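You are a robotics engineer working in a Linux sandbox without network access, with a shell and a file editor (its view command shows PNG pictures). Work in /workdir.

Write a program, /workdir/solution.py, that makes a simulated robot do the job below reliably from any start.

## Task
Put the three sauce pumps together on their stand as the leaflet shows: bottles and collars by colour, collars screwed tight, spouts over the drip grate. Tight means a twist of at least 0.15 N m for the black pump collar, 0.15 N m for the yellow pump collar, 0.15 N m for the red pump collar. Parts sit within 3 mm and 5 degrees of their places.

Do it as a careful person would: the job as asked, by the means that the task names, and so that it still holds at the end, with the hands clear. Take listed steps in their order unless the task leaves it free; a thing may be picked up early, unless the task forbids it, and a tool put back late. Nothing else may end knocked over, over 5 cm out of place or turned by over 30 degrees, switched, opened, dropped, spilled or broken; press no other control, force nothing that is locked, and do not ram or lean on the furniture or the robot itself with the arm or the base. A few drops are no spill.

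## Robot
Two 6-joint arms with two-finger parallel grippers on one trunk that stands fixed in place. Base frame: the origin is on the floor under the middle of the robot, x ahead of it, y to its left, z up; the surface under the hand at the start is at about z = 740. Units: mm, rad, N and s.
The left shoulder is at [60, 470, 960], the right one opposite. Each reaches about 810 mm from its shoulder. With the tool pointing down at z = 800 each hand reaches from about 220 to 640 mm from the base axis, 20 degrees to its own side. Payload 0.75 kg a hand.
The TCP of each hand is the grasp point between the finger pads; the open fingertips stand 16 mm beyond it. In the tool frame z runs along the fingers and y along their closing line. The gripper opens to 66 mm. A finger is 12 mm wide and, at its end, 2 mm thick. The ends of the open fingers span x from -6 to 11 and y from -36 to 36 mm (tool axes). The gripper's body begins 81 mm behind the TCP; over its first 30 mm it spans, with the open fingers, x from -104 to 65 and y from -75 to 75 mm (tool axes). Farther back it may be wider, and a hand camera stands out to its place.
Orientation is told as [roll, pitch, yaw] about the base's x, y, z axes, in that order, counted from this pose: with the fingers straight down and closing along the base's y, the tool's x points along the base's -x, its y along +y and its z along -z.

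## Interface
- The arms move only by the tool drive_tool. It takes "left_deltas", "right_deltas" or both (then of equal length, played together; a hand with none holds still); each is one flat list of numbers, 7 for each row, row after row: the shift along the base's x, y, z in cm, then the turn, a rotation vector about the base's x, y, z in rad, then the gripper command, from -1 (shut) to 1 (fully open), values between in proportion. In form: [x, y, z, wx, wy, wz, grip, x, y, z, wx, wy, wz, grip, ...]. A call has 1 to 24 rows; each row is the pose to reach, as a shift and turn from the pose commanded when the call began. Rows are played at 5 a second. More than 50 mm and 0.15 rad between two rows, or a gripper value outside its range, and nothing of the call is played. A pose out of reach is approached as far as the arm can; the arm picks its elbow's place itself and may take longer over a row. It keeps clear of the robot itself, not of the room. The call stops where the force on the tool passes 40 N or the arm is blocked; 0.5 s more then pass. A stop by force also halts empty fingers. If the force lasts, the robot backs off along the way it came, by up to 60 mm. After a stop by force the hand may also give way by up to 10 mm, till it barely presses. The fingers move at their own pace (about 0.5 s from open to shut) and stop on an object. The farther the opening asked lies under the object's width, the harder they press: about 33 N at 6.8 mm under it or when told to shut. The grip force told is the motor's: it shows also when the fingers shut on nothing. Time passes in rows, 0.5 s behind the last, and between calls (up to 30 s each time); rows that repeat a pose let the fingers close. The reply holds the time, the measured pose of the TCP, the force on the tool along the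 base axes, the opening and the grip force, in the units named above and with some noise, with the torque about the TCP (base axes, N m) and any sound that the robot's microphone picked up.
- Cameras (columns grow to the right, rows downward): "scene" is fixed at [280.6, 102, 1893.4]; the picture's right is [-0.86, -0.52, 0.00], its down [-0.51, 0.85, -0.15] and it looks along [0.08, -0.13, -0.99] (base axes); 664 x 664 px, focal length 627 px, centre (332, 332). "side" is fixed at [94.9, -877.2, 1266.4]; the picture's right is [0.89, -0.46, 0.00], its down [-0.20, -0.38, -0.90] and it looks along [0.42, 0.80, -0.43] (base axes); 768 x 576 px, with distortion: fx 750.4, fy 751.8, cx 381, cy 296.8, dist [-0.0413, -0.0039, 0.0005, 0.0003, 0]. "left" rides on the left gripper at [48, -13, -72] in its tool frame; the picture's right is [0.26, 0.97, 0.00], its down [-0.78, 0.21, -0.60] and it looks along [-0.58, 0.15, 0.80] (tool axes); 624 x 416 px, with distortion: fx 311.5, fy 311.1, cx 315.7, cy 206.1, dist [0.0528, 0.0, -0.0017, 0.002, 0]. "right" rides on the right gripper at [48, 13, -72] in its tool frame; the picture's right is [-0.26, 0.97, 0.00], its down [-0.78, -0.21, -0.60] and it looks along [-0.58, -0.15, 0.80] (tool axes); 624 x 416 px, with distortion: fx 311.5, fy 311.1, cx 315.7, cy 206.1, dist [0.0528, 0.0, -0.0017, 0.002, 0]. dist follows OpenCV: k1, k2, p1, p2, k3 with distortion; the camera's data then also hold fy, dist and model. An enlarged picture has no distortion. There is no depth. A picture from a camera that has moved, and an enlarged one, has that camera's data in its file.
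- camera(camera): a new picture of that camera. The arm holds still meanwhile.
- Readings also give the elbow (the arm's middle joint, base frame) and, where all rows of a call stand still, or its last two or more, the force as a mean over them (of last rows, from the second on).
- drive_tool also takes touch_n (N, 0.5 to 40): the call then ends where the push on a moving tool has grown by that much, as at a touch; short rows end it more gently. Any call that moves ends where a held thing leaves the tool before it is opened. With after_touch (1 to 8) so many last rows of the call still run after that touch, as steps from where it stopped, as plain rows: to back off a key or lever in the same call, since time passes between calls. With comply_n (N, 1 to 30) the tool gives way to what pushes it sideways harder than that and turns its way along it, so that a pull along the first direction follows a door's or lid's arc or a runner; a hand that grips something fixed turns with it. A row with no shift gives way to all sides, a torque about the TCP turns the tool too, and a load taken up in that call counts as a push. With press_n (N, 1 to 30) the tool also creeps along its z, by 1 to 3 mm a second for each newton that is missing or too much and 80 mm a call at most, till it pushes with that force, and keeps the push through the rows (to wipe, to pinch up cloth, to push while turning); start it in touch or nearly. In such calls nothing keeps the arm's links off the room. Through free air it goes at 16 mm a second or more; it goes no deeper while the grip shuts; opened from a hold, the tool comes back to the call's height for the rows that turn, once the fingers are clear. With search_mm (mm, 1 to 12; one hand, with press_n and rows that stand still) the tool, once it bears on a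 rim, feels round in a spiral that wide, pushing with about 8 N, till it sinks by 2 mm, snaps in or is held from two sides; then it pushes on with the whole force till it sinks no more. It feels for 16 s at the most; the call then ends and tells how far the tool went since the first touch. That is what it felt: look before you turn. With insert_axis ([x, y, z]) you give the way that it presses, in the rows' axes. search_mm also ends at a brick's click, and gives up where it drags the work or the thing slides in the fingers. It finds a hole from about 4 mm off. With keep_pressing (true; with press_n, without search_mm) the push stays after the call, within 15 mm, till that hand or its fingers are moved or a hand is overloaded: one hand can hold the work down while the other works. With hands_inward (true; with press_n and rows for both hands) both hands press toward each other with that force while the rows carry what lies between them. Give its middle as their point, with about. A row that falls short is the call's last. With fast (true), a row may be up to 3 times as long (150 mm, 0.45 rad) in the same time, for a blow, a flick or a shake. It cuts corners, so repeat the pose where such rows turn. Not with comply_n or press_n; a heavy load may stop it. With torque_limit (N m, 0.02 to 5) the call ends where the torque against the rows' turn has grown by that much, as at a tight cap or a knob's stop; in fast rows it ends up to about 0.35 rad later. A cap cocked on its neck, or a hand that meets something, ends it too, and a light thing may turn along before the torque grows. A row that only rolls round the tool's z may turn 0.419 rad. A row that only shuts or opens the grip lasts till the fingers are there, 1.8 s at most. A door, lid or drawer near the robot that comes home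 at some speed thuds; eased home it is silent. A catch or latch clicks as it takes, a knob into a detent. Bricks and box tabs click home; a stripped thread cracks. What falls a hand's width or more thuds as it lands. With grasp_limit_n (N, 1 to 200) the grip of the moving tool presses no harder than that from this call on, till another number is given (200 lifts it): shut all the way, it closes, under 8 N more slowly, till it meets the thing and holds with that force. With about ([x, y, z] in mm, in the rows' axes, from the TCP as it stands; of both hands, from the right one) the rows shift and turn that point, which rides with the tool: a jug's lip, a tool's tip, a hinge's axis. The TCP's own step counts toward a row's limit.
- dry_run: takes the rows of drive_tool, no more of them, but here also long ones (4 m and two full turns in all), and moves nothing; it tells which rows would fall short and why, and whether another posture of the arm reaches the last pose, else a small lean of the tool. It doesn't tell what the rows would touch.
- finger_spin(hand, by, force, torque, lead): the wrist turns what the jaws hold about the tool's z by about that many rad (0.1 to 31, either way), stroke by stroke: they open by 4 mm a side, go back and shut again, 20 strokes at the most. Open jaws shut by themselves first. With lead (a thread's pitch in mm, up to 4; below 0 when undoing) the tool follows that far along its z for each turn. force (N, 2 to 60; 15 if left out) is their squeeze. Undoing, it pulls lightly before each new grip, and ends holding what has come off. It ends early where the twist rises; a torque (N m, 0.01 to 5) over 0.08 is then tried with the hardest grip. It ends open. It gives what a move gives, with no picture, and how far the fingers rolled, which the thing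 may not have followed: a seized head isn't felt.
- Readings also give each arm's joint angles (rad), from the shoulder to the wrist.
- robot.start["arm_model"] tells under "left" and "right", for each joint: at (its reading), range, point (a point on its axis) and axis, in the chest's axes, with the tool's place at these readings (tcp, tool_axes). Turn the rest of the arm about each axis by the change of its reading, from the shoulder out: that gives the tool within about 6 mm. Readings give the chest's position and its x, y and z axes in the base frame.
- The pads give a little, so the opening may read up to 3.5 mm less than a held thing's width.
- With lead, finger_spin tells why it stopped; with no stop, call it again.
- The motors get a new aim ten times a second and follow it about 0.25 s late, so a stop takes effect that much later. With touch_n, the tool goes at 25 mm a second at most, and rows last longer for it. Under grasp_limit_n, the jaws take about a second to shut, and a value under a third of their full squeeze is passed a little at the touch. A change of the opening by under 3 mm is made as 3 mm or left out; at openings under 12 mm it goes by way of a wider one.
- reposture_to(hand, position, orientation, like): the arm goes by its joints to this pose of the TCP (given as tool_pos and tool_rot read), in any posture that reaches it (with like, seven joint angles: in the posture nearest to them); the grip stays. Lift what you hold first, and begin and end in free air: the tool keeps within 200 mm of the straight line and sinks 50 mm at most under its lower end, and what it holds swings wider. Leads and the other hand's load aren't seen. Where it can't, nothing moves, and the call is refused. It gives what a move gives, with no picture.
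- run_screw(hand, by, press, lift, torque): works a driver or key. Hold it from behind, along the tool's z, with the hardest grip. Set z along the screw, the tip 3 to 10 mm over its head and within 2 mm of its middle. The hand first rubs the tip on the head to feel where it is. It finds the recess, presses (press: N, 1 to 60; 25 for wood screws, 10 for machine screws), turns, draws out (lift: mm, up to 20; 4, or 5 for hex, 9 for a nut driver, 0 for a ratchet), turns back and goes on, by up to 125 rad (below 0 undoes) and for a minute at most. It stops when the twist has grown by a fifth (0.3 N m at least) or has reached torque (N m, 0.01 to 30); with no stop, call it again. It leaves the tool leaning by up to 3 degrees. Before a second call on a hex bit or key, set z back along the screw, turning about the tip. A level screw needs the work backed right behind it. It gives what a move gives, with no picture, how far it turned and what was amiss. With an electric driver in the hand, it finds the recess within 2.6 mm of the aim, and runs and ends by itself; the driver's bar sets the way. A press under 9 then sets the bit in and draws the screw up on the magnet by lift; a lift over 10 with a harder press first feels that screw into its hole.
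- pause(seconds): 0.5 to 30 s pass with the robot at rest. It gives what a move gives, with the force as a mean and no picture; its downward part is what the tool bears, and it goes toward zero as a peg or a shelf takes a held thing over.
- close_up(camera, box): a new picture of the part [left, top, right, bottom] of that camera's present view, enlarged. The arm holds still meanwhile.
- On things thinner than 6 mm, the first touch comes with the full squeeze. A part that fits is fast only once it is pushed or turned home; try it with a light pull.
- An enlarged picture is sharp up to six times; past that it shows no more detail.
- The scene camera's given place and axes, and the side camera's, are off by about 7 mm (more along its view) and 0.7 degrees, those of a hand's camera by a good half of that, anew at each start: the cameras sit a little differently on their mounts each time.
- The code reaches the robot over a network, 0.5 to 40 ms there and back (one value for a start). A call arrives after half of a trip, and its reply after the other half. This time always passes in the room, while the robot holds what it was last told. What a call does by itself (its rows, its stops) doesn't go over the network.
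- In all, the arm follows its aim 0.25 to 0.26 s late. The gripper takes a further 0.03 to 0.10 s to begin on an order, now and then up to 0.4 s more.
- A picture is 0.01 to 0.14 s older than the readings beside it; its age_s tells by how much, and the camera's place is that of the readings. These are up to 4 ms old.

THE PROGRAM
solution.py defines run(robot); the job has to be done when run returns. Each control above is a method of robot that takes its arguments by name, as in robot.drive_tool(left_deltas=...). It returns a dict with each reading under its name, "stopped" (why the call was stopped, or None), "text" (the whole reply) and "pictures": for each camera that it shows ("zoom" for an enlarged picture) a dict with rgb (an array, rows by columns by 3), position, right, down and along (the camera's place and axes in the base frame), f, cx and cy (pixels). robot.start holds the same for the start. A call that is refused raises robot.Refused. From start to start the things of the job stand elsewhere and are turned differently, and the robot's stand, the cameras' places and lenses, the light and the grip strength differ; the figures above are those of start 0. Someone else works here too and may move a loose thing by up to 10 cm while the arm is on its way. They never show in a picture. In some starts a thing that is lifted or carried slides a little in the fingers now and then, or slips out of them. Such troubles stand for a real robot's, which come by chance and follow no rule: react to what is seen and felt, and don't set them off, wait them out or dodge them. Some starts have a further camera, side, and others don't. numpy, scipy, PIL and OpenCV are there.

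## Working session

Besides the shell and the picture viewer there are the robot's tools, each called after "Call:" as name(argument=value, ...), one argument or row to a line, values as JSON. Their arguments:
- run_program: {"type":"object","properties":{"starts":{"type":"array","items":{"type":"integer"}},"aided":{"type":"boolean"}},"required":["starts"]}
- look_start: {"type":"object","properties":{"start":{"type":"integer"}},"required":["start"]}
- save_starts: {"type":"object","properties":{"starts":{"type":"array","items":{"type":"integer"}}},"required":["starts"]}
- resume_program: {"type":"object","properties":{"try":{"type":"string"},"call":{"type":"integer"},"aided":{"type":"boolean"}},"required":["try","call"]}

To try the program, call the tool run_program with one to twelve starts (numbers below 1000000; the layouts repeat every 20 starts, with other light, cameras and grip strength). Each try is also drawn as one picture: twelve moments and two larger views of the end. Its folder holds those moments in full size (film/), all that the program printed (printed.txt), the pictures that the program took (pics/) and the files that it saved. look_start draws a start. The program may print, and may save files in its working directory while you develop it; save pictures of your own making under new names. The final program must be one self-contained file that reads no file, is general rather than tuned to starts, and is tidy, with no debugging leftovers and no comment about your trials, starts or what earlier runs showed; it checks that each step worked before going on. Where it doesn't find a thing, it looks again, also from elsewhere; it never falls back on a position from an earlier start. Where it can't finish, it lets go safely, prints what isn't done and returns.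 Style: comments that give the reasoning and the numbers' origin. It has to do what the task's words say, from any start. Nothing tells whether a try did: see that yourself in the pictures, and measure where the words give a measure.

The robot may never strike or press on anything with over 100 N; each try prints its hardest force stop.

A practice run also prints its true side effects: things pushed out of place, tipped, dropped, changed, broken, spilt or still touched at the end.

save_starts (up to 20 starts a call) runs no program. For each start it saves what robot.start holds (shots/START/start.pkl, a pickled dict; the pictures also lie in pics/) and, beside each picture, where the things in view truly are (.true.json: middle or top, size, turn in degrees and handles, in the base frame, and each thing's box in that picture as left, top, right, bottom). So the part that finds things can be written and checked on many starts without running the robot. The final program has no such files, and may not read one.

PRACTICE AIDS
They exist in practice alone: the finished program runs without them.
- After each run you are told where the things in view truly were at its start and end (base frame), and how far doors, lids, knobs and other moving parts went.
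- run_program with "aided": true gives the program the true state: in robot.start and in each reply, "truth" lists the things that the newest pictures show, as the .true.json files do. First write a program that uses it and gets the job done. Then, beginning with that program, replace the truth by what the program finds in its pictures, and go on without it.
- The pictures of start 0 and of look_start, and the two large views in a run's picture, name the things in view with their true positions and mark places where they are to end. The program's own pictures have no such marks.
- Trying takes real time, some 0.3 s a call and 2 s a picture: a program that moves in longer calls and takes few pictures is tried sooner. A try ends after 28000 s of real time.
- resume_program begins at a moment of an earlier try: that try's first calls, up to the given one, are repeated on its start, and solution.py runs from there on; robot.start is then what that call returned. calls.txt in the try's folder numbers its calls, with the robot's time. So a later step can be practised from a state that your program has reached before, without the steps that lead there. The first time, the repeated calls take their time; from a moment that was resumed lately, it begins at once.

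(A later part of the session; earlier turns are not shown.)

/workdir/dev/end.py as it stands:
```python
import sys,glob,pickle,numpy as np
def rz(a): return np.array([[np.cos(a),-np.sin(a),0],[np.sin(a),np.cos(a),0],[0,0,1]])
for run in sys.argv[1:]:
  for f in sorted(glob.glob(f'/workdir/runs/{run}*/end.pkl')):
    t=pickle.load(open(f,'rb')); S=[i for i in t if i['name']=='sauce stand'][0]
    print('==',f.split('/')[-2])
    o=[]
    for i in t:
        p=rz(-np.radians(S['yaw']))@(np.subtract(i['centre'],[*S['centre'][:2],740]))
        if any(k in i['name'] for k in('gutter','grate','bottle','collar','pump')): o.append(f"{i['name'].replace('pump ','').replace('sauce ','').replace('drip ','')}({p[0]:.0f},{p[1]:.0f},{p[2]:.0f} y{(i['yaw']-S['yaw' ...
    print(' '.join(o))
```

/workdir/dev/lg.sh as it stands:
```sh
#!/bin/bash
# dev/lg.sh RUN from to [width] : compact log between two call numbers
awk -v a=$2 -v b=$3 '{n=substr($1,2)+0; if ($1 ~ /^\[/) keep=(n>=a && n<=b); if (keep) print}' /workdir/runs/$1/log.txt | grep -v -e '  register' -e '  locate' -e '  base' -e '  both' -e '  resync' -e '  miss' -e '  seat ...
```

Call:
run_program(
  starts=[142,143,147,149,150,151,153,154,156,157,158,159],
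  aided=true,
)

```text
start 142: the program ran to its end; ended at 2640 s after 1882 calls; force stops 0; side effects: none; picture: runs/058_start142/film.png
truly, at the start (base frame, mm): sauce stand middle [479.0, -11.0, 757.0], turned -103.0 degrees; black sauce bottle middle [772.0, 269.0, 791.0], turned -49.0 degrees; pump barrel middle [649.0, -342.0, 753.0], turned -104.0 degrees; pump spring middle [316.0, -282.0, 759.0], turned -121.0 degrees; pump head middle [385.0, -240.0, 757.0], turned -108.0 degrees; yellow sauce bottle middle [603.0, 197.0, 799.0], turned 119.0 degrees; pump barrel middle [626.0, -229.0, 757.0], turned -109.0 degrees; pump spring middle [276.0, -240.0, 746.0], turned 84.0 degrees; pump head middle [381.0, -395.0, 757.0], turned 67.0 degrees; red sauce bottle middle [546.0, 380.0, 799.0], turned -87.0 degrees; pump barrel middle [637.0, -432.0, 752.0], turned 157.0 degrees; pump spring middle [414.0, -300.0, 759.0], turned 104.0 degrees; pump head middle [456.0, -420.0, 777.0], turned -88.0 degrees; drip gutter middle [395.0, 287.0, 756.0], turned -87.0 degrees; drip grate middle [311.0, 246.0, 758.0], turned 107.0 degrees; black pump collar middle [470.0, 206.0, 760.0], turned -87.0 degrees
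truly, at the end (base frame, mm): sauce stand middle [367.0, -23.0, 757.0], turned -106.0 degrees; black sauce bottle middle [418.0, 51.0, 797.0], turned -16.0 degrees; pump barrel middle [418.0, 51.0, 804.0], turned 77.0 degrees; pump spring middle [395.0, -32.0, 829.0], turned -97.0 degrees; pump head middle [366.0, -22.0, 868.0], turned -106.0 degrees; yellow sauce bottle middle [395.0, -31.0, 797.0], turned 164.0 degrees; pump barrel middle [395.0, -31.0, 804.0], turned -155.0 degrees; pump spring middle [372.0, -114.0, 829.0], turned 1.0 degrees; pump head middle [343.0, -104.0, 868.0], turned -106.0 degrees; red sauce bottle middle [372.0, -113.0, 797.0], turned 164.0 degrees; pump barrel middle [372.0, -113.0, 804.0], turned 133.0 degrees; pump spring middle [419.0, 51.0, 829.0], turned 19.0 degrees; pump head middle [389.0, 60.0, 868.0], turned -106.0 degrees; drip gutter middle [325.0, -12.0, 754.0], turned -106.0 degrees; drip grate middle [326.0, -12.0, 767.0], turned 74.0 degrees; black pump collar middle [418.0, 51.0, 849.0], turned -124.0 degrees
fit_part: the grate is not down in its place
fit_part: the red collar lies cocked on its neck
fit_part: the red collar lies cocked on its neck
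fit_part: the red collar does not screw down
fit_part: the red collar does not screw down

start 143: the program ran to its end; ended at 1295 s after 805 calls; force stops 11, the hardest at 40 N; side effects: pumps spring0 is still touched; picture: runs/058_start143/film.png
truly, at the start (base frame, mm): sauce stand middle [500.0, -10.0, 757.0], turned -90.0 degrees; black sauce bottle middle [662.0, 309.0, 795.0], turned -145.0 degrees; pump barrel middle [542.0, -200.0, 759.0], turned 156.0 degrees; pump spring middle [436.0, -330.0, 759.0], turned 63.0 degrees; pump head middle [493.0, -276.0, 761.0], turned 89.0 degrees; yellow sauce bottle middle [578.0, 189.0, 799.0], turned -82.0 degrees; pump barrel middle [651.0, -234.0, 749.0], turned -162.0 degrees; pump spring middle [394.0, -158.0, 751.0], turned 155.0 degrees; pump head middle [331.0, -99.0, 747.0], turned 140.0 degrees; red sauce bottle middle [564.0, 354.0, 799.0], turned 67.0 degrees; pump barrel middle [662.0, -290.0, 753.0], turned -96.0 degrees; pump spring middle [309.0, -213.0, 759.0], turned 62.0 degrees; pump head middle [429.0, -433.0, 755.0], turned -37.0 degrees; drip gutter middle [415.0, 320.0, 756.0], turned -93.0 degrees; drip grate middle [323.0, 322.0, 758.0], turned 90.0 degrees; black pump collar middle [480.0, 232.0, 760.0], turned -93.0 degrees
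truly, at the end (base frame, mm): sauce stand middle [367.0, 38.0, 757.0], turned -92.0 degrees; black sauce bottle middle [399.0, 122.0, 797.0], turned 88.0 degrees; pump barrel middle [396.0, 37.0, 804.0], turned 108.0 degrees; pump spring middle [608.0, -511.0, 879.0], turned 7.0 degrees; pump head middle [493.0, -276.0, 761.0], turned 89.0 degrees; yellow sauce bottle middle [396.0, 36.0, 797.0], turned 178.0 degrees; pump barrel middle [393.0, -48.0, 804.0], turned 12.0 degrees; pump spring middle [394.0, -158.0, 751.0], turned 155.0 degrees; pump head middle [474.0, -541.0, 747.0], turned 101.0 degrees; red sauce bottle middle [393.0, -48.0, 797.0], turned -2.0 degrees; pump barrel middle [399.0, 122.0, 804.0], turned 148.0 degrees; pump spring middle [297.0, -215.0, 751.0], turned 58.0 degrees; pump head middle [429.0, -433.0, 755.0], turned -37.0 degrees; drip gutter middle [325.0, 40.0, 754.0], turned 88.0 degrees; drip grate middle [326.0, 41.0, 767.0], turned -92.0 degrees; black pump collar middle [480.0, 232.0, 760.0], turned -93.0 degrees
fit_part: the fingers shut to 0.0 mm on the spring, not to 12.0
fit_part: the spring is not where it was seen
fit_part: the spring is not in the fingers as it was
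fit_part: stopped in row 4 (right hand): the force on the tool passed its limit at 40 N (the readings are from after the stop); the commanded pose is now the measured one
fit_part: stopped in row 4 (right hand): the force on the tool passed its limit at 40 N (the readings are from after the stop); the commanded pose is now the measured one
fit_part: stopped in row 4 (right hand): the force on the tool passed its limit at 40 N (the readings are from after the stop); the commanded pose is now the measured one
fit_part: stopped in row 4 (right hand): the force on the tool passed its limit at 40 N (the readings are from after the stop); the commanded pose is now the measured one
fit_part: stopped in row 3 (right hand): the force on the tool passed its limit at 40 N (the readings are from after the stop); the commanded pose is now the measured one
fit_part: stopped in row 3 (right hand): the force on the tool passed its limit at 40 N (the readings are from after the stop); the commanded pose is now the measured one
fit_part: stopped in row 2 (right hand): the force on the tool passed its limit at 40 N (the readings are from after the stop); the commanded pose is now the measured one
fit_part: stopped in row 5 (right hand): the force on the tool passed its limit at 40 N (the readings are from after the stop); the commanded pose is now the measured one
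fit_part: the left arm fell short
fit_part: the right arm fell short
fit_part: the right arm fell short
fit_part: the right arm fell short
fit_part: the right arm fell short

start 147: the program ran to its end; ended at 2066 s after 1498 calls; force stops 0; side effects: none; picture: runs/058_start147/film.png
truly, at the start (base frame, mm): sauce stand middle [453.0, 86.0, 757.0], turned -23.0 degrees; black sauce bottle middle [542.0, 404.0, 799.0], turned 83.0 degrees; pump barrel middle [505.0, -98.0, 756.0], turned -37.0 degrees; pump spring middle [263.0, -48.0, 751.0], turned 119.0 degrees; pump head middle [406.0, -201.0, 755.0], turned 168.0 degrees; yellow sauce bottle middle [539.0, 312.0, 799.0], turned -52.0 degrees; pump barrel middle [506.0, -116.0, 767.0], turned 152.0 degrees; pump spring middle [338.0, -66.0, 751.0], turned 82.0 degrees; pump head middle [302.0, -245.0, 756.0], turned 104.0 degrees; red sauce bottle middle [565.0, 486.0, 799.0], turned -136.0 degrees; pump barrel middle [568.0, -175.0, 757.0], turned -176.0 degrees; pump spring middle [379.0, -105.0, 759.0], turned -14.0 degrees; pump head middle [395.0, -348.0, 752.0], turned -34.0 degrees; drip gutter middle [354.0, 412.0, 756.0], turned -92.0 degrees; drip grate middle [287.0, 413.0, 758.0], turned -92.0 degrees; black pump collar middle [364.0, 264.0, 757.0], turned 80.0 degrees
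truly, at the end (base frame, mm): sauce stand middle [405.0, 137.0, 757.0], turned -23.0 degrees; black sauce bottle middle [338.0, 197.0, 797.0], turned 67.0 degrees; pump barrel middle [494.0, 130.0, 804.0], turned 156.0 degrees; pump spring middle [417.0, 165.0, 829.0], turned 157.0 degrees; pump head middle [328.0, 168.0, 868.0], turned -20.0 degrees; yellow sauce bottle middle [416.0, 164.0, 797.0], turned -23.0 degrees; pump barrel middle [417.0, 164.0, 804.0], turned -112.0 degrees; pump spring middle [338.0, 198.0, 829.0], turned 96.0 degrees; pump head middle [404.0, 136.0, 868.0], turned -24.0 degrees; red sauce bottle middle [494.0, 131.0, 797.0], turned 157.0 degrees; pump barrel middle [338.0, 197.0, 804.0], turned -172.0 degrees; pump spring middle [493.0, 131.0, 829.0], turned 33.0 degrees; pump head middle [484.0, 102.0, 869.0], turned -21.0 degrees; drip gutter middle [389.0, 97.0, 754.0], turned -23.0 degrees; drip grate middle [390.0, 96.0, 767.0], turned -23.0 degrees; black pump collar middle [338.0, 197.0, 849.0], turned -50.0 degrees
fit_part: the spring is not down in its place
fit_part: the spring is not down in its place

start 149: the program ran to its end; ended at 2044 s after 1392 calls; force stops 1, the hardest at 40 N; side effects: none; picture: runs/058_start149/film.png
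truly, at the start (base frame, mm): sauce stand middle [500.0, 40.0, 757.0], turned -90.0 degrees; black sauce bottle middle [625.0, 328.0, 799.0], turned -89.0 degrees; pump barrel middle [607.0, -208.0, 757.0], turned -7.0 degrees; pump spring middle [430.0, -107.0, 746.0], turned 179.0 degrees; pump head middle [389.0, -370.0, 750.0], turned -177.0 degrees; yellow sauce bottle middle [624.0, 245.0, 799.0], turned 163.0 degrees; pump barrel middle [614.0, -325.0, 757.0], turned -105.0 degrees; pump spring middle [302.0, -130.0, 759.0], turned 64.0 degrees; pump head middle [375.0, -217.0, 757.0], turned 122.0 degrees; red sauce bottle middle [667.0, 446.0, 795.0], turned -135.0 degrees; pump barrel middle [637.0, -263.0, 753.0], turned -63.0 degrees; pump spring middle [315.0, -181.0, 759.0], turned 87.0 degrees; pump head middle [389.0, -60.0, 747.0], turned -107.0 degrees; drip gutter middle [421.0, 444.0, 756.0], turned 90.0 degrees; drip grate middle [352.0, 345.0, 758.0], turned -90.0 degrees; black pump collar middle [421.0, 256.0, 760.0], turned 92.0 degrees
truly, at the end (base frame, mm): sauce stand middle [383.0, 53.0, 757.0], turned -88.0 degrees; black sauce bottle middle [409.0, 139.0, 797.0], turned -88.0 degrees; pump barrel middle [412.0, 55.0, 804.0], turned 93.0 degrees; pump spring middle [414.0, -31.0, 829.0], turned 48.0 degrees; pump head middle [384.0, -33.0, 869.0], turned -86.0 degrees; yellow sauce bottle middle [412.0, 54.0, 797.0], turned 92.0 degrees; pump barrel middle [409.0, 138.0, 804.0], turned 97.0 degrees; pump spring middle [412.0, 55.0, 829.0], turned 31.0 degrees; pump head middle [378.0, 138.0, 868.0], turned -88.0 degrees; red sauce bottle middle [415.0, -31.0, 797.0], turned -179.0 degrees; pump barrel middle [414.0, -31.0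, 804.0], turned -146.0 degrees; pump spring middle [409.0, 139.0, 829.0], turned 6.0 degrees; pump head middle [381.0, 52.0, 868.0], turned -86.0 degrees; drip gutter middle [339.0, 51.0, 754.0], turned 92.0 degrees; drip grate middle [339.0, 50.0, 767.0], turned 92.0 degrees; black pump collar middle [409.0, 139.0, 849.0], turned 48.0 degrees
fit_part: stopped in row 1 (right hand): the force on the tool passed its limit at 40 N (the readings are from after the stop); the commanded pose is now the measured one

start 150: the program ran to its end; ended at 2461 s after 1746 calls; force stops 0; side effects: none; picture: runs/058_start150/film.png
truly, at the start (base frame, mm): sauce stand middle [437.0, 41.0, 757.0], turned -125.0 degrees; black sauce bottle middle [597.0, 331.0, 799.0], turned 86.0 degrees; pump barrel middle [607.0, -383.0, 757.0], turned 180.0 degrees; pump spring middle [437.0, -298.0, 759.0], turned -129.0 degrees; pump head middle [466.0, -178.0, 777.0], turned -89.0 degrees; yellow sauce bottle middle [619.0, 212.0, 799.0], turned 134.0 degrees; pump barrel middle [596.0, -261.0, 757.0], turned 175.0 degrees; pump spring middle [349.0, -324.0, 759.0], turned -84.0 degrees; pump head middle [449.0, -231.0, 755.0], turned -141.0 degrees; red sauce bottle middle [545.0, 448.0, 799.0], turned 103.0 degrees; pump barrel middle [649.0, -214.0, 753.0], turned 135.0 degrees; pump spring middle [300.0, -324.0, 751.0], turned -9.0 degrees; pump head middle [464.0, -421.0, 751.0], turned -39.0 degrees; drip gutter middle [422.0, 407.0, 756.0], turned -89.0 degrees; drip grate middle [343.0, 340.0, 758.0], turned -90.0 degrees; black pump collar middle [430.0, 243.0, 760.0], turned 20.0 degrees
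truly, at the end (base frame, mm): sauce stand middle [385.0, 49.0, 757.0], turned -125.0 degrees; black sauce bottle middle [457.0, 102.0, 797.0], turned 55.0 degrees; pump barrel middle [458.0, 103.0, 804.0], turned -97.0 degrees; pump spring middle [458.0, 103.0, 829.0], turned 149.0 degrees; pump head middle [432.0, 120.0, 869.0], turned -125.0 degrees; yellow sauce bottle middle [408.0, 32.0, 797.0], turned 145.0 degrees; pump barrel middle [409.0, 32.0, 804.0], turned 175.0 degrees; pump spring middle [360.0, -38.0, 829.0], turned -69.0 degrees; pump head middle [384.0, 50.0, 868.0], turned -126.0 degrees; red sauce bottle middle [360.0, -38.0, 797.0], turned 55.0 degrees; pump barrel middle [359.0, -37.0, 804.0], turned -156.0 degrees; pump spring middle [408.0, 32.0, 829.0], turned 140.0 degrees; pump head middle [334.0, -21.0, 868.0], turned -123.0 degrees; drip gutter middle [349.0, 72.0, 754.0], turned -125.0 degrees; drip grate middle [348.0, 72.0, 767.0], turned -125.0 degrees; black pump collar middle [457.0, 102.0, 849.0], turned -9.0 degrees
fit_part: the grate is not down in its place
fit_part: the head of the black pump does not stay upright with its spout over the grate

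start 151: the program ran to its end; ended at 2823 s after 1977 calls; force stops 0; side effects: none; picture: runs/058_start151/film.png
truly, at the start (base frame, mm): sauce stand middle [500.0, -10.0, 757.0], turned -90.0 degrees; black sauce bottle middle [586.0, 307.0, 799.0], turned -99.0 degrees; pump barrel middle [593.0, -388.0, 757.0], turned -4.0 degrees; pump spring middle [357.0, -138.0, 751.0], turned -159.0 degrees; pump head middle [494.0, -193.0, 750.0], turned 11.0 degrees; yellow sauce bottle middle [551.0, 198.0, 799.0], turned 41.0 degrees; pump barrel middle [613.0, -187.0, 757.0], turned -32.0 degrees; pump spring middle [296.0, -186.0, 751.0], turned -83.0 degrees; pump head middle [455.0, -310.0, 777.0], turned -90.0 degrees; red sauce bottle middle [562.0, 384.0, 799.0], turned -91.0 degrees; pump barrel middle [542.0, -385.0, 788.0], turned 125.0 degrees; pump spring middle [454.0, -176.0, 759.0], turned -113.0 degrees; pump head middle [455.0, -395.0, 777.0], turned -90.0 degrees; drip gutter middle [405.0, 302.0, 756.0], turned -91.0 degrees; drip grate middle [338.0, 303.0, 758.0], turned -91.0 degrees; black pump collar middle [474.0, 216.0, 760.0], turned -91.0 degrees
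truly, at the end (base frame, mm): sauce stand middle [361.0, 22.0, 757.0], turned -92.0 degrees; black sauce bottle middle [393.0, 105.0, 797.0], turned 178.0 degrees; pump spring middle [387.0, -63.0, 829.0], turned 172.0 degrees; pump head middle [356.0, -64.0, 868.0], turned -90.0 degrees; yellow sauce bottle middle [390.0, 21.0, 797.0], turned -4.0 degrees; pump barrel middle [390.0, 21.0, 804.0], turned -154.0 degrees; pump spring middle [390.0, 22.0, 829.0], turned -3.0 degrees; pump head middle [363.0, 106.0, 868.0], turned -92.0 degrees; red sauce bottle middle [387.0, -64.0, 797.0], turned 178.0 degrees; pump barrel middle [393.0, 105.0, 804.0], turned 117.0 degrees; pump spring middle [394.0, 106.0, 829.0], turned 61.0 degrees; pump head middle [360.0, 21.0, 869.0], turned -91.0 degrees; drip gutter middle [317.0, 25.0, 754.0], turned 88.0 degrees; drip grate middle [318.0, 25.0, 767.0], turned 88.0 degrees; black pump collar middle [393.0, 105.0, 849.0], turned -117.0 degrees; yellow pump collar middle [390.0, 21.0, 849.0], turned -83.0 degrees
fit_part: the right arm cannot go straight to [397. 106. 901.]
fit_part: the spring cannot be put in as it is held
fit_part: the spring cannot be put in as it is held
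fit_part: the fingers slipped off the collar
fit_part: the fingers are held back 6 mm before the head
fit_part: the head of the black pump does not stay upright with its spout over the grate
fit_part: the head of the black pump does not stay upright with its spout over the grate
fit_part: the head of the black pump does not stay upright with its spout over the grate

start 153: the program ran to its end; ended at 1205 s after 749 calls; force stops 0; side effects: none; picture: runs/058_start153/film.png
truly, at the start (base frame, mm): sauce stand middle [531.0, 98.0, 757.0], turned -92.0 degrees; black sauce bottle middle [701.0, 349.0, 795.0], turned 72.0 degrees; pump barrel middle [625.0, -129.0, 794.0], turned 164.0 degrees; pump spring middle [416.0, -86.0, 759.0], turned -179.0 degrees; pump head middle [537.0, -276.0, 759.0], turned 61.0 degrees; yellow sauce bottle middle [659.0, 192.0, 767.0], turned -95.0 degrees; pump barrel middle [671.0, -122.0, 752.0], turned 86.0 degrees; pump spring middle [360.0, -284.0, 759.0], turned -145.0 degrees; pump head middle [459.0, -237.0, 755.0], turned 1.0 degrees; red sauce bottle middle [615.0, 504.0, 799.0], turned -27.0 degrees; pump barrel middle [709.0, -269.0, 749.0], turned 5.0 degrees; pump spring middle [453.0, -170.0, 759.0], turned 160.0 degrees; pump head middle [373.0, -213.0, 753.0], turned -74.0 degrees; drip gutter middle [456.0, 441.0, 756.0], turned 93.0 degrees; drip grate middle [393.0, 390.0, 758.0], turned -90.0 degrees; black pump collar middle [519.0, 328.0, 760.0], turned 30.0 degrees
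truly, at the end (base frame, mm): sauce stand middle [368.0, 61.0, 757.0], turned -90.0 degrees; black sauce bottle middle [397.0, 147.0, 797.0], turned 179.0 degrees; pump barrel middle [397.0, 146.0, 804.0], turned 170.0 degrees; pump spring middle [416.0, -86.0, 759.0], turned -179.0 degrees; pump head middle [537.0, -276.0, 759.0], turned 61.0 degrees; yellow sauce bottle middle [397.0, 61.0, 797.0], turned -180.0 degrees; pump barrel middle [671.0, -122.0, 752.0], turned 86.0 degrees; pump spring middle [360.0, -284.0, 759.0], turned -145.0 degrees; pump head middle [459.0, -237.0, 755.0], turned 1.0 degrees; red sauce bottle middle [396.0, -24.0, 797.0], turned -90.0 degrees; pump barrel middle [397.0, 61.0, 804.0], turned -58.0 degrees; pump spring middle [453.0, -170.0, 759.0], turned 160.0 degrees; pump head middle [373.0, -213.0, 753.0], turned -74.0 degrees; drip gutter middle [324.0, 63.0, 754.0], turned 90.0 degrees; drip grate middle [325.0, 63.0, 767.0], turned -90.0 degrees; black pump collar middle [519.0, 328.0, 760.0], turned 30.0 degrees
fit_part: the grate has slipped: the fingers are at 0.0 mm
fit_part: no hand can take the barrel as it lies
fit_part: no hand can take the barrel as it lies
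fit_part: no hand can take the barrel as it lies
fit_part: no hand can take the barrel as it lies
fit_part: no hand can take the barrel as it lies
fit_part: no hand can take the barrel as it lies

start 154: the program ran to its end; ended at 3342 s after 2412 calls; force stops 1, the hardest at 40 N; side effects: none; picture: runs/058_start154/film.png
truly, at the start (base frame, mm): sauce stand middle [523.0, -33.0, 757.0], turned 172.0 degrees; black sauce bottle middle [710.0, 226.0, 795.0], turned 61.0 degrees; pump barrel middle [670.0, -453.0, 754.0], turned -119.0 degrees; pump spring middle [504.0, -224.0, 759.0], turned -48.0 degrees; pump head middle [343.0, -394.0, 753.0], turned -57.0 degrees; yellow sauce bottle middle [624.0, 171.0, 799.0], turned -89.0 degrees; pump barrel middle [678.0, -323.0, 753.0], turned 113.0 degrees; pump spring middle [337.0, -233.0, 746.0], turned -96.0 degrees; pump head middle [493.0, -349.0, 777.0], turned -96.0 degrees; red sauce bottle middle [650.0, 335.0, 799.0], turned -85.0 degrees; pump barrel middle [660.0, -367.0, 757.0], turned -44.0 degrees; pump spring middle [429.0, -299.0, 759.0], turned 159.0 degrees; pump head middle [442.0, -414.0, 756.0], turned 113.0 degrees; drip gutter middle [468.0, 253.0, 756.0], turned -89.0 degrees; drip grate middle [401.0, 252.0, 758.0], turned -89.0 degrees; black pump collar middle [554.0, 115.0, 759.0], turned 6.0 degrees
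truly, at the end (base frame, mm): sauce stand middle [445.0, -65.0, 757.0], turned 155.0 degrees; black sauce bottle middle [510.0, -127.0, 797.0], turned -25.0 degrees; pump barrel middle [510.0, -128.0, 804.0], turned 179.0 degrees; pump spring middle [355.0, -56.0, 829.0], turned 64.0 degrees; pump head middle [369.0, -27.0, 868.0], turned 155.0 degrees; yellow sauce bottle middle [433.0, -91.0, 797.0], turned -115.0 degrees; pump barrel middle [356.0, -55.0, 804.0], turned 34.0 degrees; pump spring middle [432.0, -91.0, 829.0], turned -54.0 degrees; pump head middle [524.0, -100.0, 867.0], turned 152.0 degrees; red sauce bottle middle [356.0, -55.0, 797.0], turned -115.0 degrees; pump barrel middle [433.0, -91.0, 804.0], turned 153.0 degrees; pump spring middle [510.0, -129.0, 829.0], turned 150.0 degrees; pump head middle [447.0, -64.0, 868.0], turned 152.0 degrees; drip gutter middle [463.0, -24.0, 754.0], turned -25.0 degrees; drip grate middle [463.0, -23.0, 767.0], turned 155.0 degrees; black pump collar middle [510.0, -127.0, 849.0], turned -45.0 degrees
fit_part: stopped in row 1 (left hand): the force on the tool passed its limit at 40 N (the readings are from after the stop); the commanded pose is now the measured one
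fit_part: the grate is not down in its place
fit_part: the head is not in the fingers as it was
fit_part: the head is not in the fingers as it was
fit_part: the head is not in the fingers as it was
fit_part: the head of the black pump does not stay upright with its spout over the grate
fit_part: the head of the black pump does not stay upright with its spout over the grate
fit_part: the head of the black pump does not stay upright with its spout over the grate

start 156: the program ran to its end; ended at 2670 s after 1921 calls; force stops 0; side effects: none; picture: runs/058_start156/film.png
truly, at the start (base frame, mm): sauce stand middle [493.0, -74.0, 757.0], turned -15.0 degrees; black sauce bottle middle [656.0, 220.0, 799.0], turned 108.0 degrees; pump barrel middle [598.0, -403.0, 787.0], turned -60.0 degrees; pump spring middle [392.0, -409.0, 759.0], turned -177.0 degrees; pump head middle [524.0, -301.0, 755.0], turned -173.0 degrees; yellow sauce bottle middle [663.0, 99.0, 799.0], turned -179.0 degrees; pump barrel middle [745.0, -378.0, 749.0], turned 20.0 degrees; pump spring middle [345.0, -377.0, 751.0], turned -56.0 degrees; pump head middle [520.0, -359.0, 777.0], turned -93.0 degrees; red sauce bottle middle [770.0, 257.0, 791.0], turned -163.0 degrees; pump barrel middle [716.0, -442.0, 752.0], turned -93.0 degrees; pump spring middle [406.0, -305.0, 759.0], turned 127.0 degrees; pump head middle [453.0, -274.0, 757.0], turned -120.0 degrees; drip gutter middle [473.0, 227.0, 756.0], turned -90.0 degrees; drip grate middle [406.0, 228.0, 758.0], turned -90.0 degrees; black pump collar middle [552.0, 120.0, 760.0], turned -6.0 degrees
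truly, at the end (base frame, mm): sauce stand middle [408.0, -130.0, 757.0], turned -1.0 degrees; black sauce bottle middle [324.0, -99.0, 797.0], turned -2.0 degrees; pump barrel middle [324.0, -99.0, 804.0], turned -61.0 degrees; pump spring middle [409.0, -99.0, 829.0], turned 173.0 degrees; pump head middle [408.0, -131.0, 868.0], turned 0.0 degrees; yellow sauce bottle middle [409.0, -101.0, 797.0], turned 179.0 degrees; pump barrel middle [494.0, -103.0, 804.0], turned 29.0 degrees; pump spring middle [324.0, -98.0, 829.0], turned -31.0 degrees; pump head middle [323.0, -129.0, 869.0], turned -1.0 degrees; red sauce bottle middle [494.0, -103.0, 797.0], turned -2.0 degrees; pump barrel middle [409.0, -100.0, 804.0], turned 117.0 degrees; pump spring middle [494.0, -102.0, 829.0], turned -121.0 degrees; pump head middle [493.0, -133.0, 868.0], turned -1.0 degrees; drip gutter middle [406.0, -172.0, 754.0], turned 179.0 degrees; drip grate middle [405.0, -171.0, 767.0], turned -1.0 degrees; black pump collar middle [324.0, -99.0, 849.0], turned -50.0 degrees
prepare: the left arm fell short
fit_part: the grate is not where it was seen
fit_part: the head of the yellow pump does not stay upright with its spout over the grate

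start 157: the program ran to its end; ended at 2272 s after 1514 calls; force stops 0; side effects: none; picture: runs/058_start157/film.png
truly, at the start (base frame, mm): sauce stand middle [480.0, -17.0, 757.0], turned -92.0 degrees; black sauce bottle middle [659.0, 278.0, 795.0], turned -165.0 degrees; pump barrel middle [525.0, -428.0, 757.0], turned 167.0 degrees; pump spring middle [398.0, -284.0, 759.0], turned -42.0 degrees; pump head middle [465.0, -233.0, 777.0], turned -89.0 degrees; yellow sauce bottle middle [572.0, 214.0, 799.0], turned -4.0 degrees; pump barrel middle [647.0, -395.0, 757.0], turned -120.0 degrees; pump spring middle [504.0, -196.0, 759.0], turned -82.0 degrees; pump head middle [503.0, -347.0, 761.0], turned 105.0 degrees; red sauce bottle middle [574.0, 405.0, 799.0], turned -111.0 degrees; pump barrel middle [688.0, -261.0, 749.0], turned 4.0 degrees; pump spring middle [407.0, -362.0, 759.0], turned 113.0 degrees; pump head middle [291.0, -241.0, 749.0], turned -80.0 degrees; drip gutter middle [410.0, 290.0, 756.0], turned -90.0 degrees; drip grate middle [343.0, 290.0, 758.0], turned -90.0 degrees; black pump collar middle [480.0, 159.0, 760.0], turned 102.0 degrees
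truly, at the end (base frame, mm): sauce stand middle [370.0, -35.0, 757.0], turned -94.0 degrees; black sauce bottle middle [404.0, 48.0, 797.0], turned 86.0 degrees; pump barrel middle [399.0, -37.0, 804.0], turned -111.0 degrees; pump spring middle [405.0, 48.0, 829.0], turned 122.0 degrees; pump head middle [374.0, 51.0, 868.0], turned -95.0 degrees; yellow sauce bottle middle [399.0, -37.0, 797.0], turned -4.0 degrees; pump barrel middle [404.0, 48.0, 804.0], turned 85.0 degrees; pump head middle [368.0, -35.0, 869.0], turned -94.0 degrees; red sauce bottle middle [393.0, -121.0, 797.0], turned -95.0 degrees; pump barrel middle [393.0, -122.0, 804.0], turned -5.0 degrees; pump spring middle [398.0, -37.0, 829.0], turned 160.0 degrees; pump head middle [363.0, -120.0, 869.0], turned -94.0 degrees; drip gutter middle [328.0, -33.0, 754.0], turned -94.0 degrees; drip grate middle [327.0, -34.0, 767.0], turned -94.0 degrees; black pump collar middle [404.0, 48.0, 849.0], turned 81.0 degrees; yellow pump collar middle [399.0, -37.0, 849.0], turned 168.0 degrees
fit_part: the yellow bottle is not where it was seen

start 158: the program ran to its end; ended at 1828 s after 1303 calls; force stops 0; side effects: none; picture: runs/058_start158/film.png
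truly, at the start (base frame, mm): sauce stand middle [484.0, 14.0, 757.0], turned 18.0 degrees; black sauce bottle middle [697.0, 341.0, 767.0], turned -89.0 degrees; pump barrel middle [625.0, -410.0, 757.0], turned -148.0 degrees; pump spring middle [308.0, -218.0, 759.0], turned 10.0 degrees; pump head middle [401.0, -386.0, 757.0], turned -108.0 degrees; yellow sauce bottle middle [565.0, 245.0, 799.0], turned 150.0 degrees; pump barrel middle [544.0, -150.0, 749.0], turned 69.0 degrees; pump spring middle [392.0, -131.0, 751.0], turned -16.0 degrees; pump head middle [317.0, -331.0, 753.0], turned 57.0 degrees; red sauce bottle middle [562.0, 389.0, 799.0], turned -89.0 degrees; pump barrel middle [661.0, -339.0, 749.0], turned 7.0 degrees; pump spring middle [477.0, -165.0, 751.0], turned 117.0 degrees; pump head middle [449.0, -282.0, 755.0], turned -174.0 degrees; drip gutter middle [409.0, 300.0, 756.0], turned -89.0 degrees; drip grate middle [342.0, 299.0, 758.0], turned -89.0 degrees; black pump collar middle [473.0, 177.0, 760.0], turned -59.0 degrees
truly, at the end (base frame, mm): sauce stand middle [406.0, 48.0, 757.0], turned 19.0 degrees; black sauce bottle middle [317.0, 48.0, 797.0], turned 109.0 degrees; pump barrel middle [316.0, 47.0, 804.0], turned -122.0 degrees; pump spring middle [317.0, 48.0, 829.0], turned 148.0 degrees; pump head middle [406.0, 47.0, 868.0], turned 20.0 degrees; yellow sauce bottle middle [396.0, 75.0, 797.0], turned 109.0 degrees; pump barrel middle [477.0, 102.0, 804.0], turned 73.0 degrees; pump spring middle [395.0, 74.0, 829.0], turned -43.0 degrees; pump head middle [487.0, 74.0, 869.0], turned 21.0 degrees; red sauce bottle middle [477.0, 103.0, 797.0], turned -161.0 degrees; pump barrel middle [396.0, 75.0, 804.0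], turned -164.0 degrees; pump spring middle [477.0, 102.0, 829.0], turned -139.0 degrees; pump head middle [326.0, 19.0, 869.0], turned 19.0 degrees; drip gutter middle [421.0, 6.0, 754.0], turned -161.0 degrees; drip grate middle [421.0, 5.0, 767.0], turned -161.0 degrees; black pump collar middle [317.0, 48.0, 849.0], turned -55.0 degrees
fit_part: the grate is not down in its place

start 159: the program ran to its end; ended at 739 s after 591 calls; force stops 0; side effects: none; picture: runs/058_start159/film.png
truly, at the start (base frame, mm): sauce stand middle [419.0, 148.0, 757.0], turned -35.0 degrees; black sauce bottle middle [654.0, 431.0, 795.0], turned 56.0 degrees; pump barrel middle [646.0, -191.0, 753.0], turned 82.0 degrees; pump spring middle [389.0, -15.0, 751.0], turned -7.0 degrees; pump head middle [487.0, -60.0, 755.0], turned -144.0 degrees; yellow sauce bottle middle [563.0, 357.0, 799.0], turned -87.0 degrees; pump barrel middle [641.0, -114.0, 753.0], turned 131.0 degrees; pump spring middle [316.0, -209.0, 759.0], turned 85.0 degrees; pump head middle [413.0, -49.0, 753.0], turned -178.0 degrees; red sauce bottle middle [776.0, 496.0, 791.0], turned -59.0 degrees; pump barrel middle [636.0, -36.0, 749.0], turned -12.0 degrees; pump spring middle [292.0, -265.0, 751.0], turned -171.0 degrees; pump head middle [455.0, -245.0, 777.0], turned -90.0 degrees; drip gutter middle [404.0, 435.0, 756.0], turned -87.0 degrees; drip grate middle [337.0, 432.0, 758.0], turned -87.0 degrees; black pump collar middle [478.0, 353.0, 760.0], turned -87.0 degrees
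truly, at the end (base frame, mm): sauce stand middle [420.0, 148.0, 757.0], turned -35.0 degrees; black sauce bottle middle [654.0, 431.0, 795.0], turned 56.0 degrees; pump barrel middle [646.0, -191.0, 753.0], turned 82.0 degrees; pump spring middle [389.0, -15.0, 751.0], turned -7.0 degrees; pump head middle [487.0, -60.0, 755.0], turned -144.0 degrees; yellow sauce bottle middle [563.0, 357.0, 799.0], turned -87.0 degrees; pump barrel middle [641.0, -114.0, 753.0], turned 131.0 degrees; pump spring middle [316.0, -209.0, 759.0], turned 85.0 degrees; pump head middle [413.0, -49.0, 753.0], turned -178.0 degrees; red sauce bottle middle [776.0, 496.0, 791.0], turned -59.0 degrees; pump barrel middle [636.0, -36.0, 749.0], turned -12.0 degrees; pump spring middle [292.0, -265.0, 751.0], turned -171.0 degrees; pump head middle [455.0, -245.0, 777.0], turned -90.0 degrees; drip gutter middle [396.0, 112.0, 754.0], turned -35.0 degrees; drip grate middle [393.0, 114.0, 771.0], turned 145.0 degrees; black pump collar middle [478.0, 353.0, 760.0], turned -87.0 degrees
fit_part: the grate is not down in its place
fit_part: the grate is not down in its place
fit_part: the grate is not down in its place
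fit_part: no hand can take the grate as it lies
fit_part: the grate is not down in its place
fit_part: the grate is not down in its place
fit_part: the grate is not down in its place
```

```bash
cd /workdir; cp -r src old/src_058; python3 dev/end.py $(cd runs; ls -d 058_*) 2>&1 | cut -c1-220; for r in runs/058_*; do echo $r $(grep -c TROUBLE $r/log.txt) $(grep -e END -e GIVEUP $r/log.txt | cut -c1-150); done; dev/lg.sh 058_start159 100 600 170 | grep -v -e survey -e identify -e observer -e CHECK -e '  tie'
```

```text
== 058_start142
black bottle(-85,29,57 y90 t0) barrel(-85,29,64 y-177 t0) spring(1,29,89 y9 t1) head(-1,-1,128 y0 t5) yellow bottle(-0,29,57 y-90 t0) barrel(-0,29,64 y-49 t0) spring(86,30,89 y107 t180) head(84,-1,128 y0 t4) red bottle(8
== 058_start143
black bottle(-85,29,57 y-180 t0) barrel(-0,29,64 y-160 t0) spring(540,260,139 y99 t47) head(309,137,21 y-179 t52) yellow bottle(1,29,57 y-90 t0) barrel(85,29,64 y104 t0) spring(195,34,11 y-113 t0) head(575,127,7 y-167 t8
== 058_start147
black bottle(-85,29,57 y90 t0) barrel(85,28,64 y179 t0) spring(0,30,89 y-180 t0) head(-83,-2,128 y3 t3) yellow bottle(-0,29,57 y0 t0) barrel(0,30,64 y-89 t0) spring(-86,30,89 y119 t0) head(-1,-1,128 y-1 t4) red bottle(84
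== 058_start149
black bottle(-85,29,57 y0 t0) barrel(-1,29,64 y-179 t0) spring(85,28,89 y136 t180) head(86,-2,129 y2 t3) yellow bottle(0,29,57 y-180 t0) barrel(-84,29,64 y-175 t0) spring(-1,29,89 y119 t1) head(-85,-2,128 y0 t4) red bott
== 058_start150
black bottle(-85,29,57 y-180 t0) barrel(-86,29,64 y28 t0) spring(-86,29,89 y-86 t1) head(-85,-2,129 y0 t3) yellow bottle(1,29,57 y-90 t0) barrel(0,29,64 y-60 t0) spring(86,29,89 y56 t1) head(-0,-1,128 y-1 t4) red bottle(
== 058_start151
black bottle(-84,29,57 y-90 t0) barrel(85,28,64 y-62 t0) spring(84,29,89 y-96 t1) head(86,-2,128 y2 t3) yellow bottle(-0,29,57 y88 t0) barrel(-0,29,64 y-62 t0) spring(-1,29,89 y89 t1) head(-84,-1,128 y0 t4) red bottle(85
== 058_start153
black bottle(-86,29,57 y-91 t0) barrel(-85,29,64 y-100 t0) spring(147,48,19 y-89 t0) head(337,169,19 y151 t34) yellow bottle(0,29,57 y-90 t0) barrel(183,303,12 y176 t90) spring(345,-8,19 y-55 t0) head(298,91,15 y91 t81) 
== 058_start154
black bottle(-85,29,57 y-180 t0) barrel(-86,30,64 y24 t0) spring(85,30,89 y-91 t0) head(85,-2,128 y0 t5) yellow bottle(-0,29,57 y90 t0) barrel(85,29,64 y-121 t0) spring(1,29,89 y151 t180) head(-86,-2,127 y-3 t5) red bott
== 058_start156
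black bottle(-85,30,57 y-1 t0) barrel(-85,30,64 y-60 t0) spring(0,31,89 y174 t0) head(0,-1,128 y1 t5) yellow bottle(0,29,57 y-180 t0) barrel(86,28,64 y30 t0) spring(-85,31,89 y-30 t0) head(-85,-0,129 y0 t2) red bottle(86
== 058_start157
black bottle(-85,28,57 y-180 t0) barrel(-0,29,64 y-17 t0) spring(-85,29,89 y-144 t1) head(-86,-2,128 y-1 t4) yellow bottle(-0,29,57 y90 t0) barrel(-85,28,64 y179 t0) spring(85,28,89 y142 t0) head(0,-2,129 y0 t3) red bott
== 058_start158
black bottle(-84,29,57 y90 t0) barrel(-85,28,64 y-141 t0) spring(-84,29,89 y129 t1) head(-0,-1,128 y1 t4) yellow bottle(-1,29,57 y90 t0) barrel(85,28,64 y54 t0) spring(-2,28,89 y-62 t1) head(85,-2,129 y2 t4) red bottle(8
== 058_start159
black bottle(29,366,55 y91 t8) barrel(380,-148,13 y117 t89) spring(68,-151,11 y28 t0) head(174,-132,15 y-109 t81) yellow bottle(-3,253,59 y-52 t0) barrel(331,-88,13 y166 t89) spring(120,-352,19 y120 t0) head(107,-165,13 
runs/058_start142 5 [1881 t2640 c251] END []
runs/058_start143 16 [785 t1257 c196] GIVEUP it went wrong time after time [804 t1295 c196] END [('spring', 'black'), ('spring', 'yellow'), ('spring', 'red'), ('collar', 'black'), ('collar', 'yellow'), ('collar', 'red'), ('he
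runs/058_start147 2 [1497 t2066 c222] END [('head', 'black'), ('head', 'yellow')]
runs/058_start149 1 [1391 t2044 c236] END []
runs/058_start150 2 [1745 t2460 c249] END []
runs/058_start151 8 [1976 t2823 c280] END []
runs/058_start153 7 [744 t1188 c219] GIVEUP [748 t1205 c219] END [('barrel', 'red'), ('spring', 'black'), ('spring', 'yellow'), ('spring', 'red'), ('collar', 'black'), ('collar', 'yellow'), ('co
runs/058_start154 8 [2405 t3331 c302] GIVEUP [2411 t3342 c302] END [('head', 'yellow')]
runs/058_start156 3 [1920 t2670 c286] END [('head', 'yellow')]
runs/058_start157 1 [1513 t2272 c296] END []
runs/058_start158 1 [1302 t1828 c207] END []
runs/058_start159 7 [586 t730 c120] GIVEUP [590 t739 c121] END [('grate', None), ('bottle', 'black'), ('bottle', 'yellow'), ('bottle', 'red'), ('barrel', 'black'), ('barrel', 'yellow'), ('barre
[100] check gutter 0.57 [ 0.85 -0.69 0.46 3.09 -2.24 -0.37] TRUE [([1.6, -44.1, 14.0], 0.0, 0)]
[100] plans [('left', 0.18)]
[105] look grate left 2 0.68 [337.35 430.81 759.42] [0.03 0.01 1. ] [-1.83 0.57 -1.12 0.34 0.03 -0.14]
[105] tie [ 1.61 -0.49 0.5 ] 0.79 [ 0.36 -0.05 2.13]
[105] take grate left cost 0.18 tool [339.46 426.59 772.94] [-0.03 0.16 -0.99] grasp [ 3.88 0. 23.49] 30 0.0
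[107] recheck grate 0.58 [ 0.01 0.24 -0.76 0.59 -3.79 -0.19]
[114] width 9.0 of 10
[119] sight grate to seat [ 0.82 -0.22 -22.8 -2.33 1.74 -0.43] TRUE [([0.2, -43.8, 52.0], 1.0, 1)]
[122] sight grate to seat [ 0.4 -0.07 -19.79 -0.93 0.7 0.02] TRUE [([0.2, -43.8, 49.0], 0.0, 1)]
[126] hook [ 0.3 -0.32 -13.03 -0.22 -0.03 -0.06]
[136] overshot
[138] slid [-0.97 0.6 -4.58 -1.79 -2.83 -0.22] 9.6
[145] check grate 0.66 [ 1.33 -1.61 2.21 -0.05 -1.89 0.01] TRUE [([2.4, -43.5, 30.0], 0.0, 2)]
[145] TROUBLE fit_part the grate is not down in its place ['fit_part', 'advance', 'insert', 'put_in', 'check']
[162] plans [('left', 1.13)]
[167] look grate left 2 0.47 [395.4 108.91 770.41] [-0. 0. 1.] [-0.06 -0.18 -0.34 -0.05 1.67 0.26]
[167] tie [0. 0. 0.] 0.0 [ 0.49 -0.1 1.86]
[167] take grate left cost 1.07 tool [396.99 107.8 786.45] [ 0. -0. -1.] grasp [ 2. 0. 24.] 30 0.0
[169] recheck grate 0.53 [-0.54 -0.05 1.04 -1.36 0.83 -0.23]
[176] width 9.0 of 10
[182] sight grate to seat [ -0.69 1.66 -22.41 -2.09 2.23 -0.42] TRUE [([2.4, -43.5, 51.0], 0.0, 1)]
[185] sight grate to seat [ -0.77 1.08 -21.85 -0.56 0.6 -0.32] TRUE [([1.8, -42.7, 50.0], 0.0, 1)]
[191] hook [ -0.31 0.3 -12.84 0.14 0.1 -0.13]
[202] overshot
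[206] slid [-0.61 0.28 -5.33 -1.93 -2.68 0.06] 9.6
[213] check grate 0.62 [ 2.55 1.43 2.53 12.43 -8.76 -0.08] TRUE [([1.8, -42.7, 30.0], 0.0, 13)]
[213] TROUBLE fit_part the grate is not down in its place ['fit_part', 'advance', 'insert', 'put_in', 'check']
[230] plans [('left', 3.07)]
[236] look grate left 2 0.45 [395.08 110.14 771.65] [-0.12 -0.18 0.98] [ -0.34 -0.12 0.83 -24.74 -35.05 173.74]
[236] tie [0. 0. 0.] 0.0 [ 0.55 -0.15 2.08]
[236] take grate left cost 2.27 tool [395.03 106.61 788.48] [ 0.12 0.18 -0.98] grasp [-2. 0. 24.] 30 0.0
[238] recheck grate 0.5 [-0.76 -0. -1.12 0.49 0.42 0.18]
[245] width 8.8 of 10
[251] sight grate to seat [ -0.2 0.82 -21.75 -1.66 0.69 -0.8 ] TRUE [([-0.4, -43.0, 49.0], 1.0, 0)]
[254] sight grate to seat [ -0.07 -1.29 -19.26 -0.94 0.35 -0.2 ] TRUE [([-0.2, -41.6, 47.0], 0.0, 1)]
[260] hook [ -0.02 0.42 -12.03 0.21 0.21 -0.07]
[271] overshot
[273] slid [-0.29 0.43 -3.44 -2.22 -3.07 0.02] 9.6
[280] check grate 0.63 [-1.33 0.41 2.09 1.59 0.72 -0.42] TRUE [([0.2, -43.8, 30.0], 0.0, 2)]
[280] TROUBLE fit_part the grate is not down in its place ['fit_part', 'advance', 'insert', 'put_in', 'check']
[297] plans [('left', 2.83)]
[303] look gutter left 2 0.41 [395.32 110.47 754.54] [ 0. -0. 1.] [ 1.15 -0.21 0.01 0.04 0.04 -0.5 ]
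[303] tie [0. 0. 0.] 0.0 [0.52 0.13 2.12]
[303] take gutter left cost 2.84 tool [400.34 106.89 770.1 ] [-0.28 0.2 -0.94] grasp [ 6.15 0. 24.06] 45.0 0.0
[305] recheck gutter 0.43 [-0.47 -0.22 -1.26 -0.72 0.59 0.03]
[313] width 35.0 of 36
[320] sight gutter to seat [ 1.36 -3.01 -19.36 -1.02 1.16 0.4 ] TRUE [([-1.2, -43.6, 36.0], 1.0, 1)]
[327] sight gutter to seat [ -0.64 -1.64 -18.3 0.56 -0.21 -0.31] TRUE [([2.6, -42.1, 35.0], 1.0, 1)]
[331] hook [ -1.34 1.75 -10.78 0.35 0.38 -0.03]
[347] slid [-3.49 2.37 -8.78 -1.8 -2.5 0.16] 35.8
[354] check gutter 0.6 [-0.06 -1.01 -0.41 0.2 -0.47 -0.19] TRUE [([0.7, -44.6, 14.0], 0.0, 0)]
[354] plans [('left', 0.91)]
[362] look grate left 2 0.37 [384.2 115.83 768.76] [ 0.48 0.68 -0.56] [ -13.65 -2.41 14.47 -101.74 70.92 1.94]
[362] tie [0. 0. 0.] 0.0 [0.82 0.03 2.03]
[362] TROUBLE fit_part no hand can take the grate as it lies ['fit_part', 'advance', 'fetch', 'regrasp', 'hindrance']
[378] plans [None]
[385] look grate right 2 0.54 [393.25 108.38 769.46] [0. 0. 1.] [ 14.06 -0.31 -18.08 90.84 129.16 84.27]
[385] tie [0. 0. 0.] 0.0 [ 1.27 -0.55 1.88]
[385] take grate left cost 1.26 tool [396.44 106.16 785.51] [-0.14 0.1 -0.98] grasp [ 3.88 0. 23.49] 30 0.0
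[391] recheck grate 0.46 [-0.52 1.16 -1.89 -0.87 1.06 -0.1 ]
[398] width 8.8 of 10
[405] sight grate to seat [ -0.36 1.19 -22.19 -1.63 1.26 -0.15] TRUE [([1.0, -43.3, 50.0], 0.0, 0)]
[408] sight grate to seat [ 1.75 0.87 -18.62 -0.3 0.19 -0.02] TRUE [([-0.6, -44.4, 47.0], 0.0, 1)]
[415] hook [ -1.09 -0.37 -12.52 -0.07 0.21 0.17]
[425] overshot
[429] slid [-0.97 0.2 -5.11 -1.91 -3.01 -0.02] 9.6
[436] check grate 0.65 [ 0.95 -1.43 1.88 0.29 -2.11 -0.1 ] TRUE [([2.4, -43.5, 30.0], 0.0, 2)]
[436] TROUBLE fit_part the grate is not down in its place ['fit_part', 'advance', 'insert', 'put_in', 'check']
[453] plans [('left', 4.28)]
[458] look grate left 2 0.46 [394.64 109.71 771.88] [-0.04 -0. 1. ] [-0.27 0.35 1.48 -0.07 0.06 -0.04]
[458] tie [0. 0. 0.] 0.0 [0.73 0.47 2.15]
[458] take grate left cost 4.28 tool [394.09 109.7 789.39] [-0.11 0.1 -0.99] grasp [-0.06 0. 24.18] 30 0.0
[461] recheck grate 0.46 [ 0.87 -0.23 -1.44 -1.41 0.21 -0.05]
[468] width 8.8 of 10
[476] sight grate to seat [ -0.82 2.42 -21.21 -0.61 0.81 0.34] TRUE [([1.6, -44.1, 49.0], 180.0, 0)]
[481] sight grate to seat [ 0.21 -2.05 -21.07 -1.18 0.54 -0.27] TRUE [([-0.7, -40.8, 49.0], 181.0, 1)]
[487] hook [ 0.07 -0.59 -12.43 -0.05 0.01 0.19]
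[497] overshot
[501] slid [-0.49 0.15 -5.71 -1.77 -2.79 0.12] 9.6
[508] check grate 0.62 [ 1.55 -1.78 1.96 0.84 -2.42 0.13] TRUE [([2.1, -44.9, 30.0], 180.0, 2)]
[508] TROUBLE fit_part the grate is not down in its place ['fit_part', 'advance', 'insert', 'put_in', 'check']
[525] plans [('left', 2.29)]
[534] look gutter left 3 0.31 [393.39 110.21 753.59] [ 0. -0. 1.] [-0.95 -0.62 -0.93 0.02 0.03 0.19]
[534] tie [0. 0. 0.] 0.0 [1.19 0.17 1.99]
[534] plans [('left', 1.07)]
[540] look grate left 2 0.47 [396.5 108.71 770.78] [-0.01 0. 1. ] [ 0.69 -0.39 0.29 4.43 0.97 -178.75]
[540] tie [0. 0. 0.] 0.0 [1.19 0.17 1.99]
[540] take grate left cost 1.03 tool [398.05 107.62 786.88] [ 0.01 -0. -1. ] grasp [ 2. 0. 24.] 30 0.0
[542] recheck grate 0.53 [-0.76 0.27 0.82 -0.14 0.13 -0.32]
[548] width 8.8 of 10
[554] sight grate to seat [ -0.28 -0.85 -19.68 -1.78 1.55 -0.88] TRUE [([-1.2, -43.6, 48.0], 180.0, 1)]
[558] sight grate to seat [ -0.6 0.65 -22.31 0.39 0.56 0.26] TRUE [([1.0, -43.3, 51.0], 180.0, 2)]
[564] hook [ 0.08 -0.75 -12.92 -0.06 -0.09 -0.07]
[575] overshot
[579] slid [-0.89 0.26 -5.1 -1.89 -2.91 -0.19] 9.6
[586] check grate 0.65 [-2.87 1.54 2.19 1.86 0.63 -0.09] TRUE [([-2.6, -43.3, 31.0], 180.0, 2)]
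[586] TROUBLE fit_part the grate is not down in its place ['fit_part', 'advance', 'insert', 'put_in', 'check']
[586] GIVEUP 
[590] END [('grate', None), ('bottle', 'black'), ('bottle', 'yellow'), ('bottle', 'red'), ('barrel', 'black'), ('barrel', 'yellow'), ('barrel', 'red'), ('spring', 'black'
```

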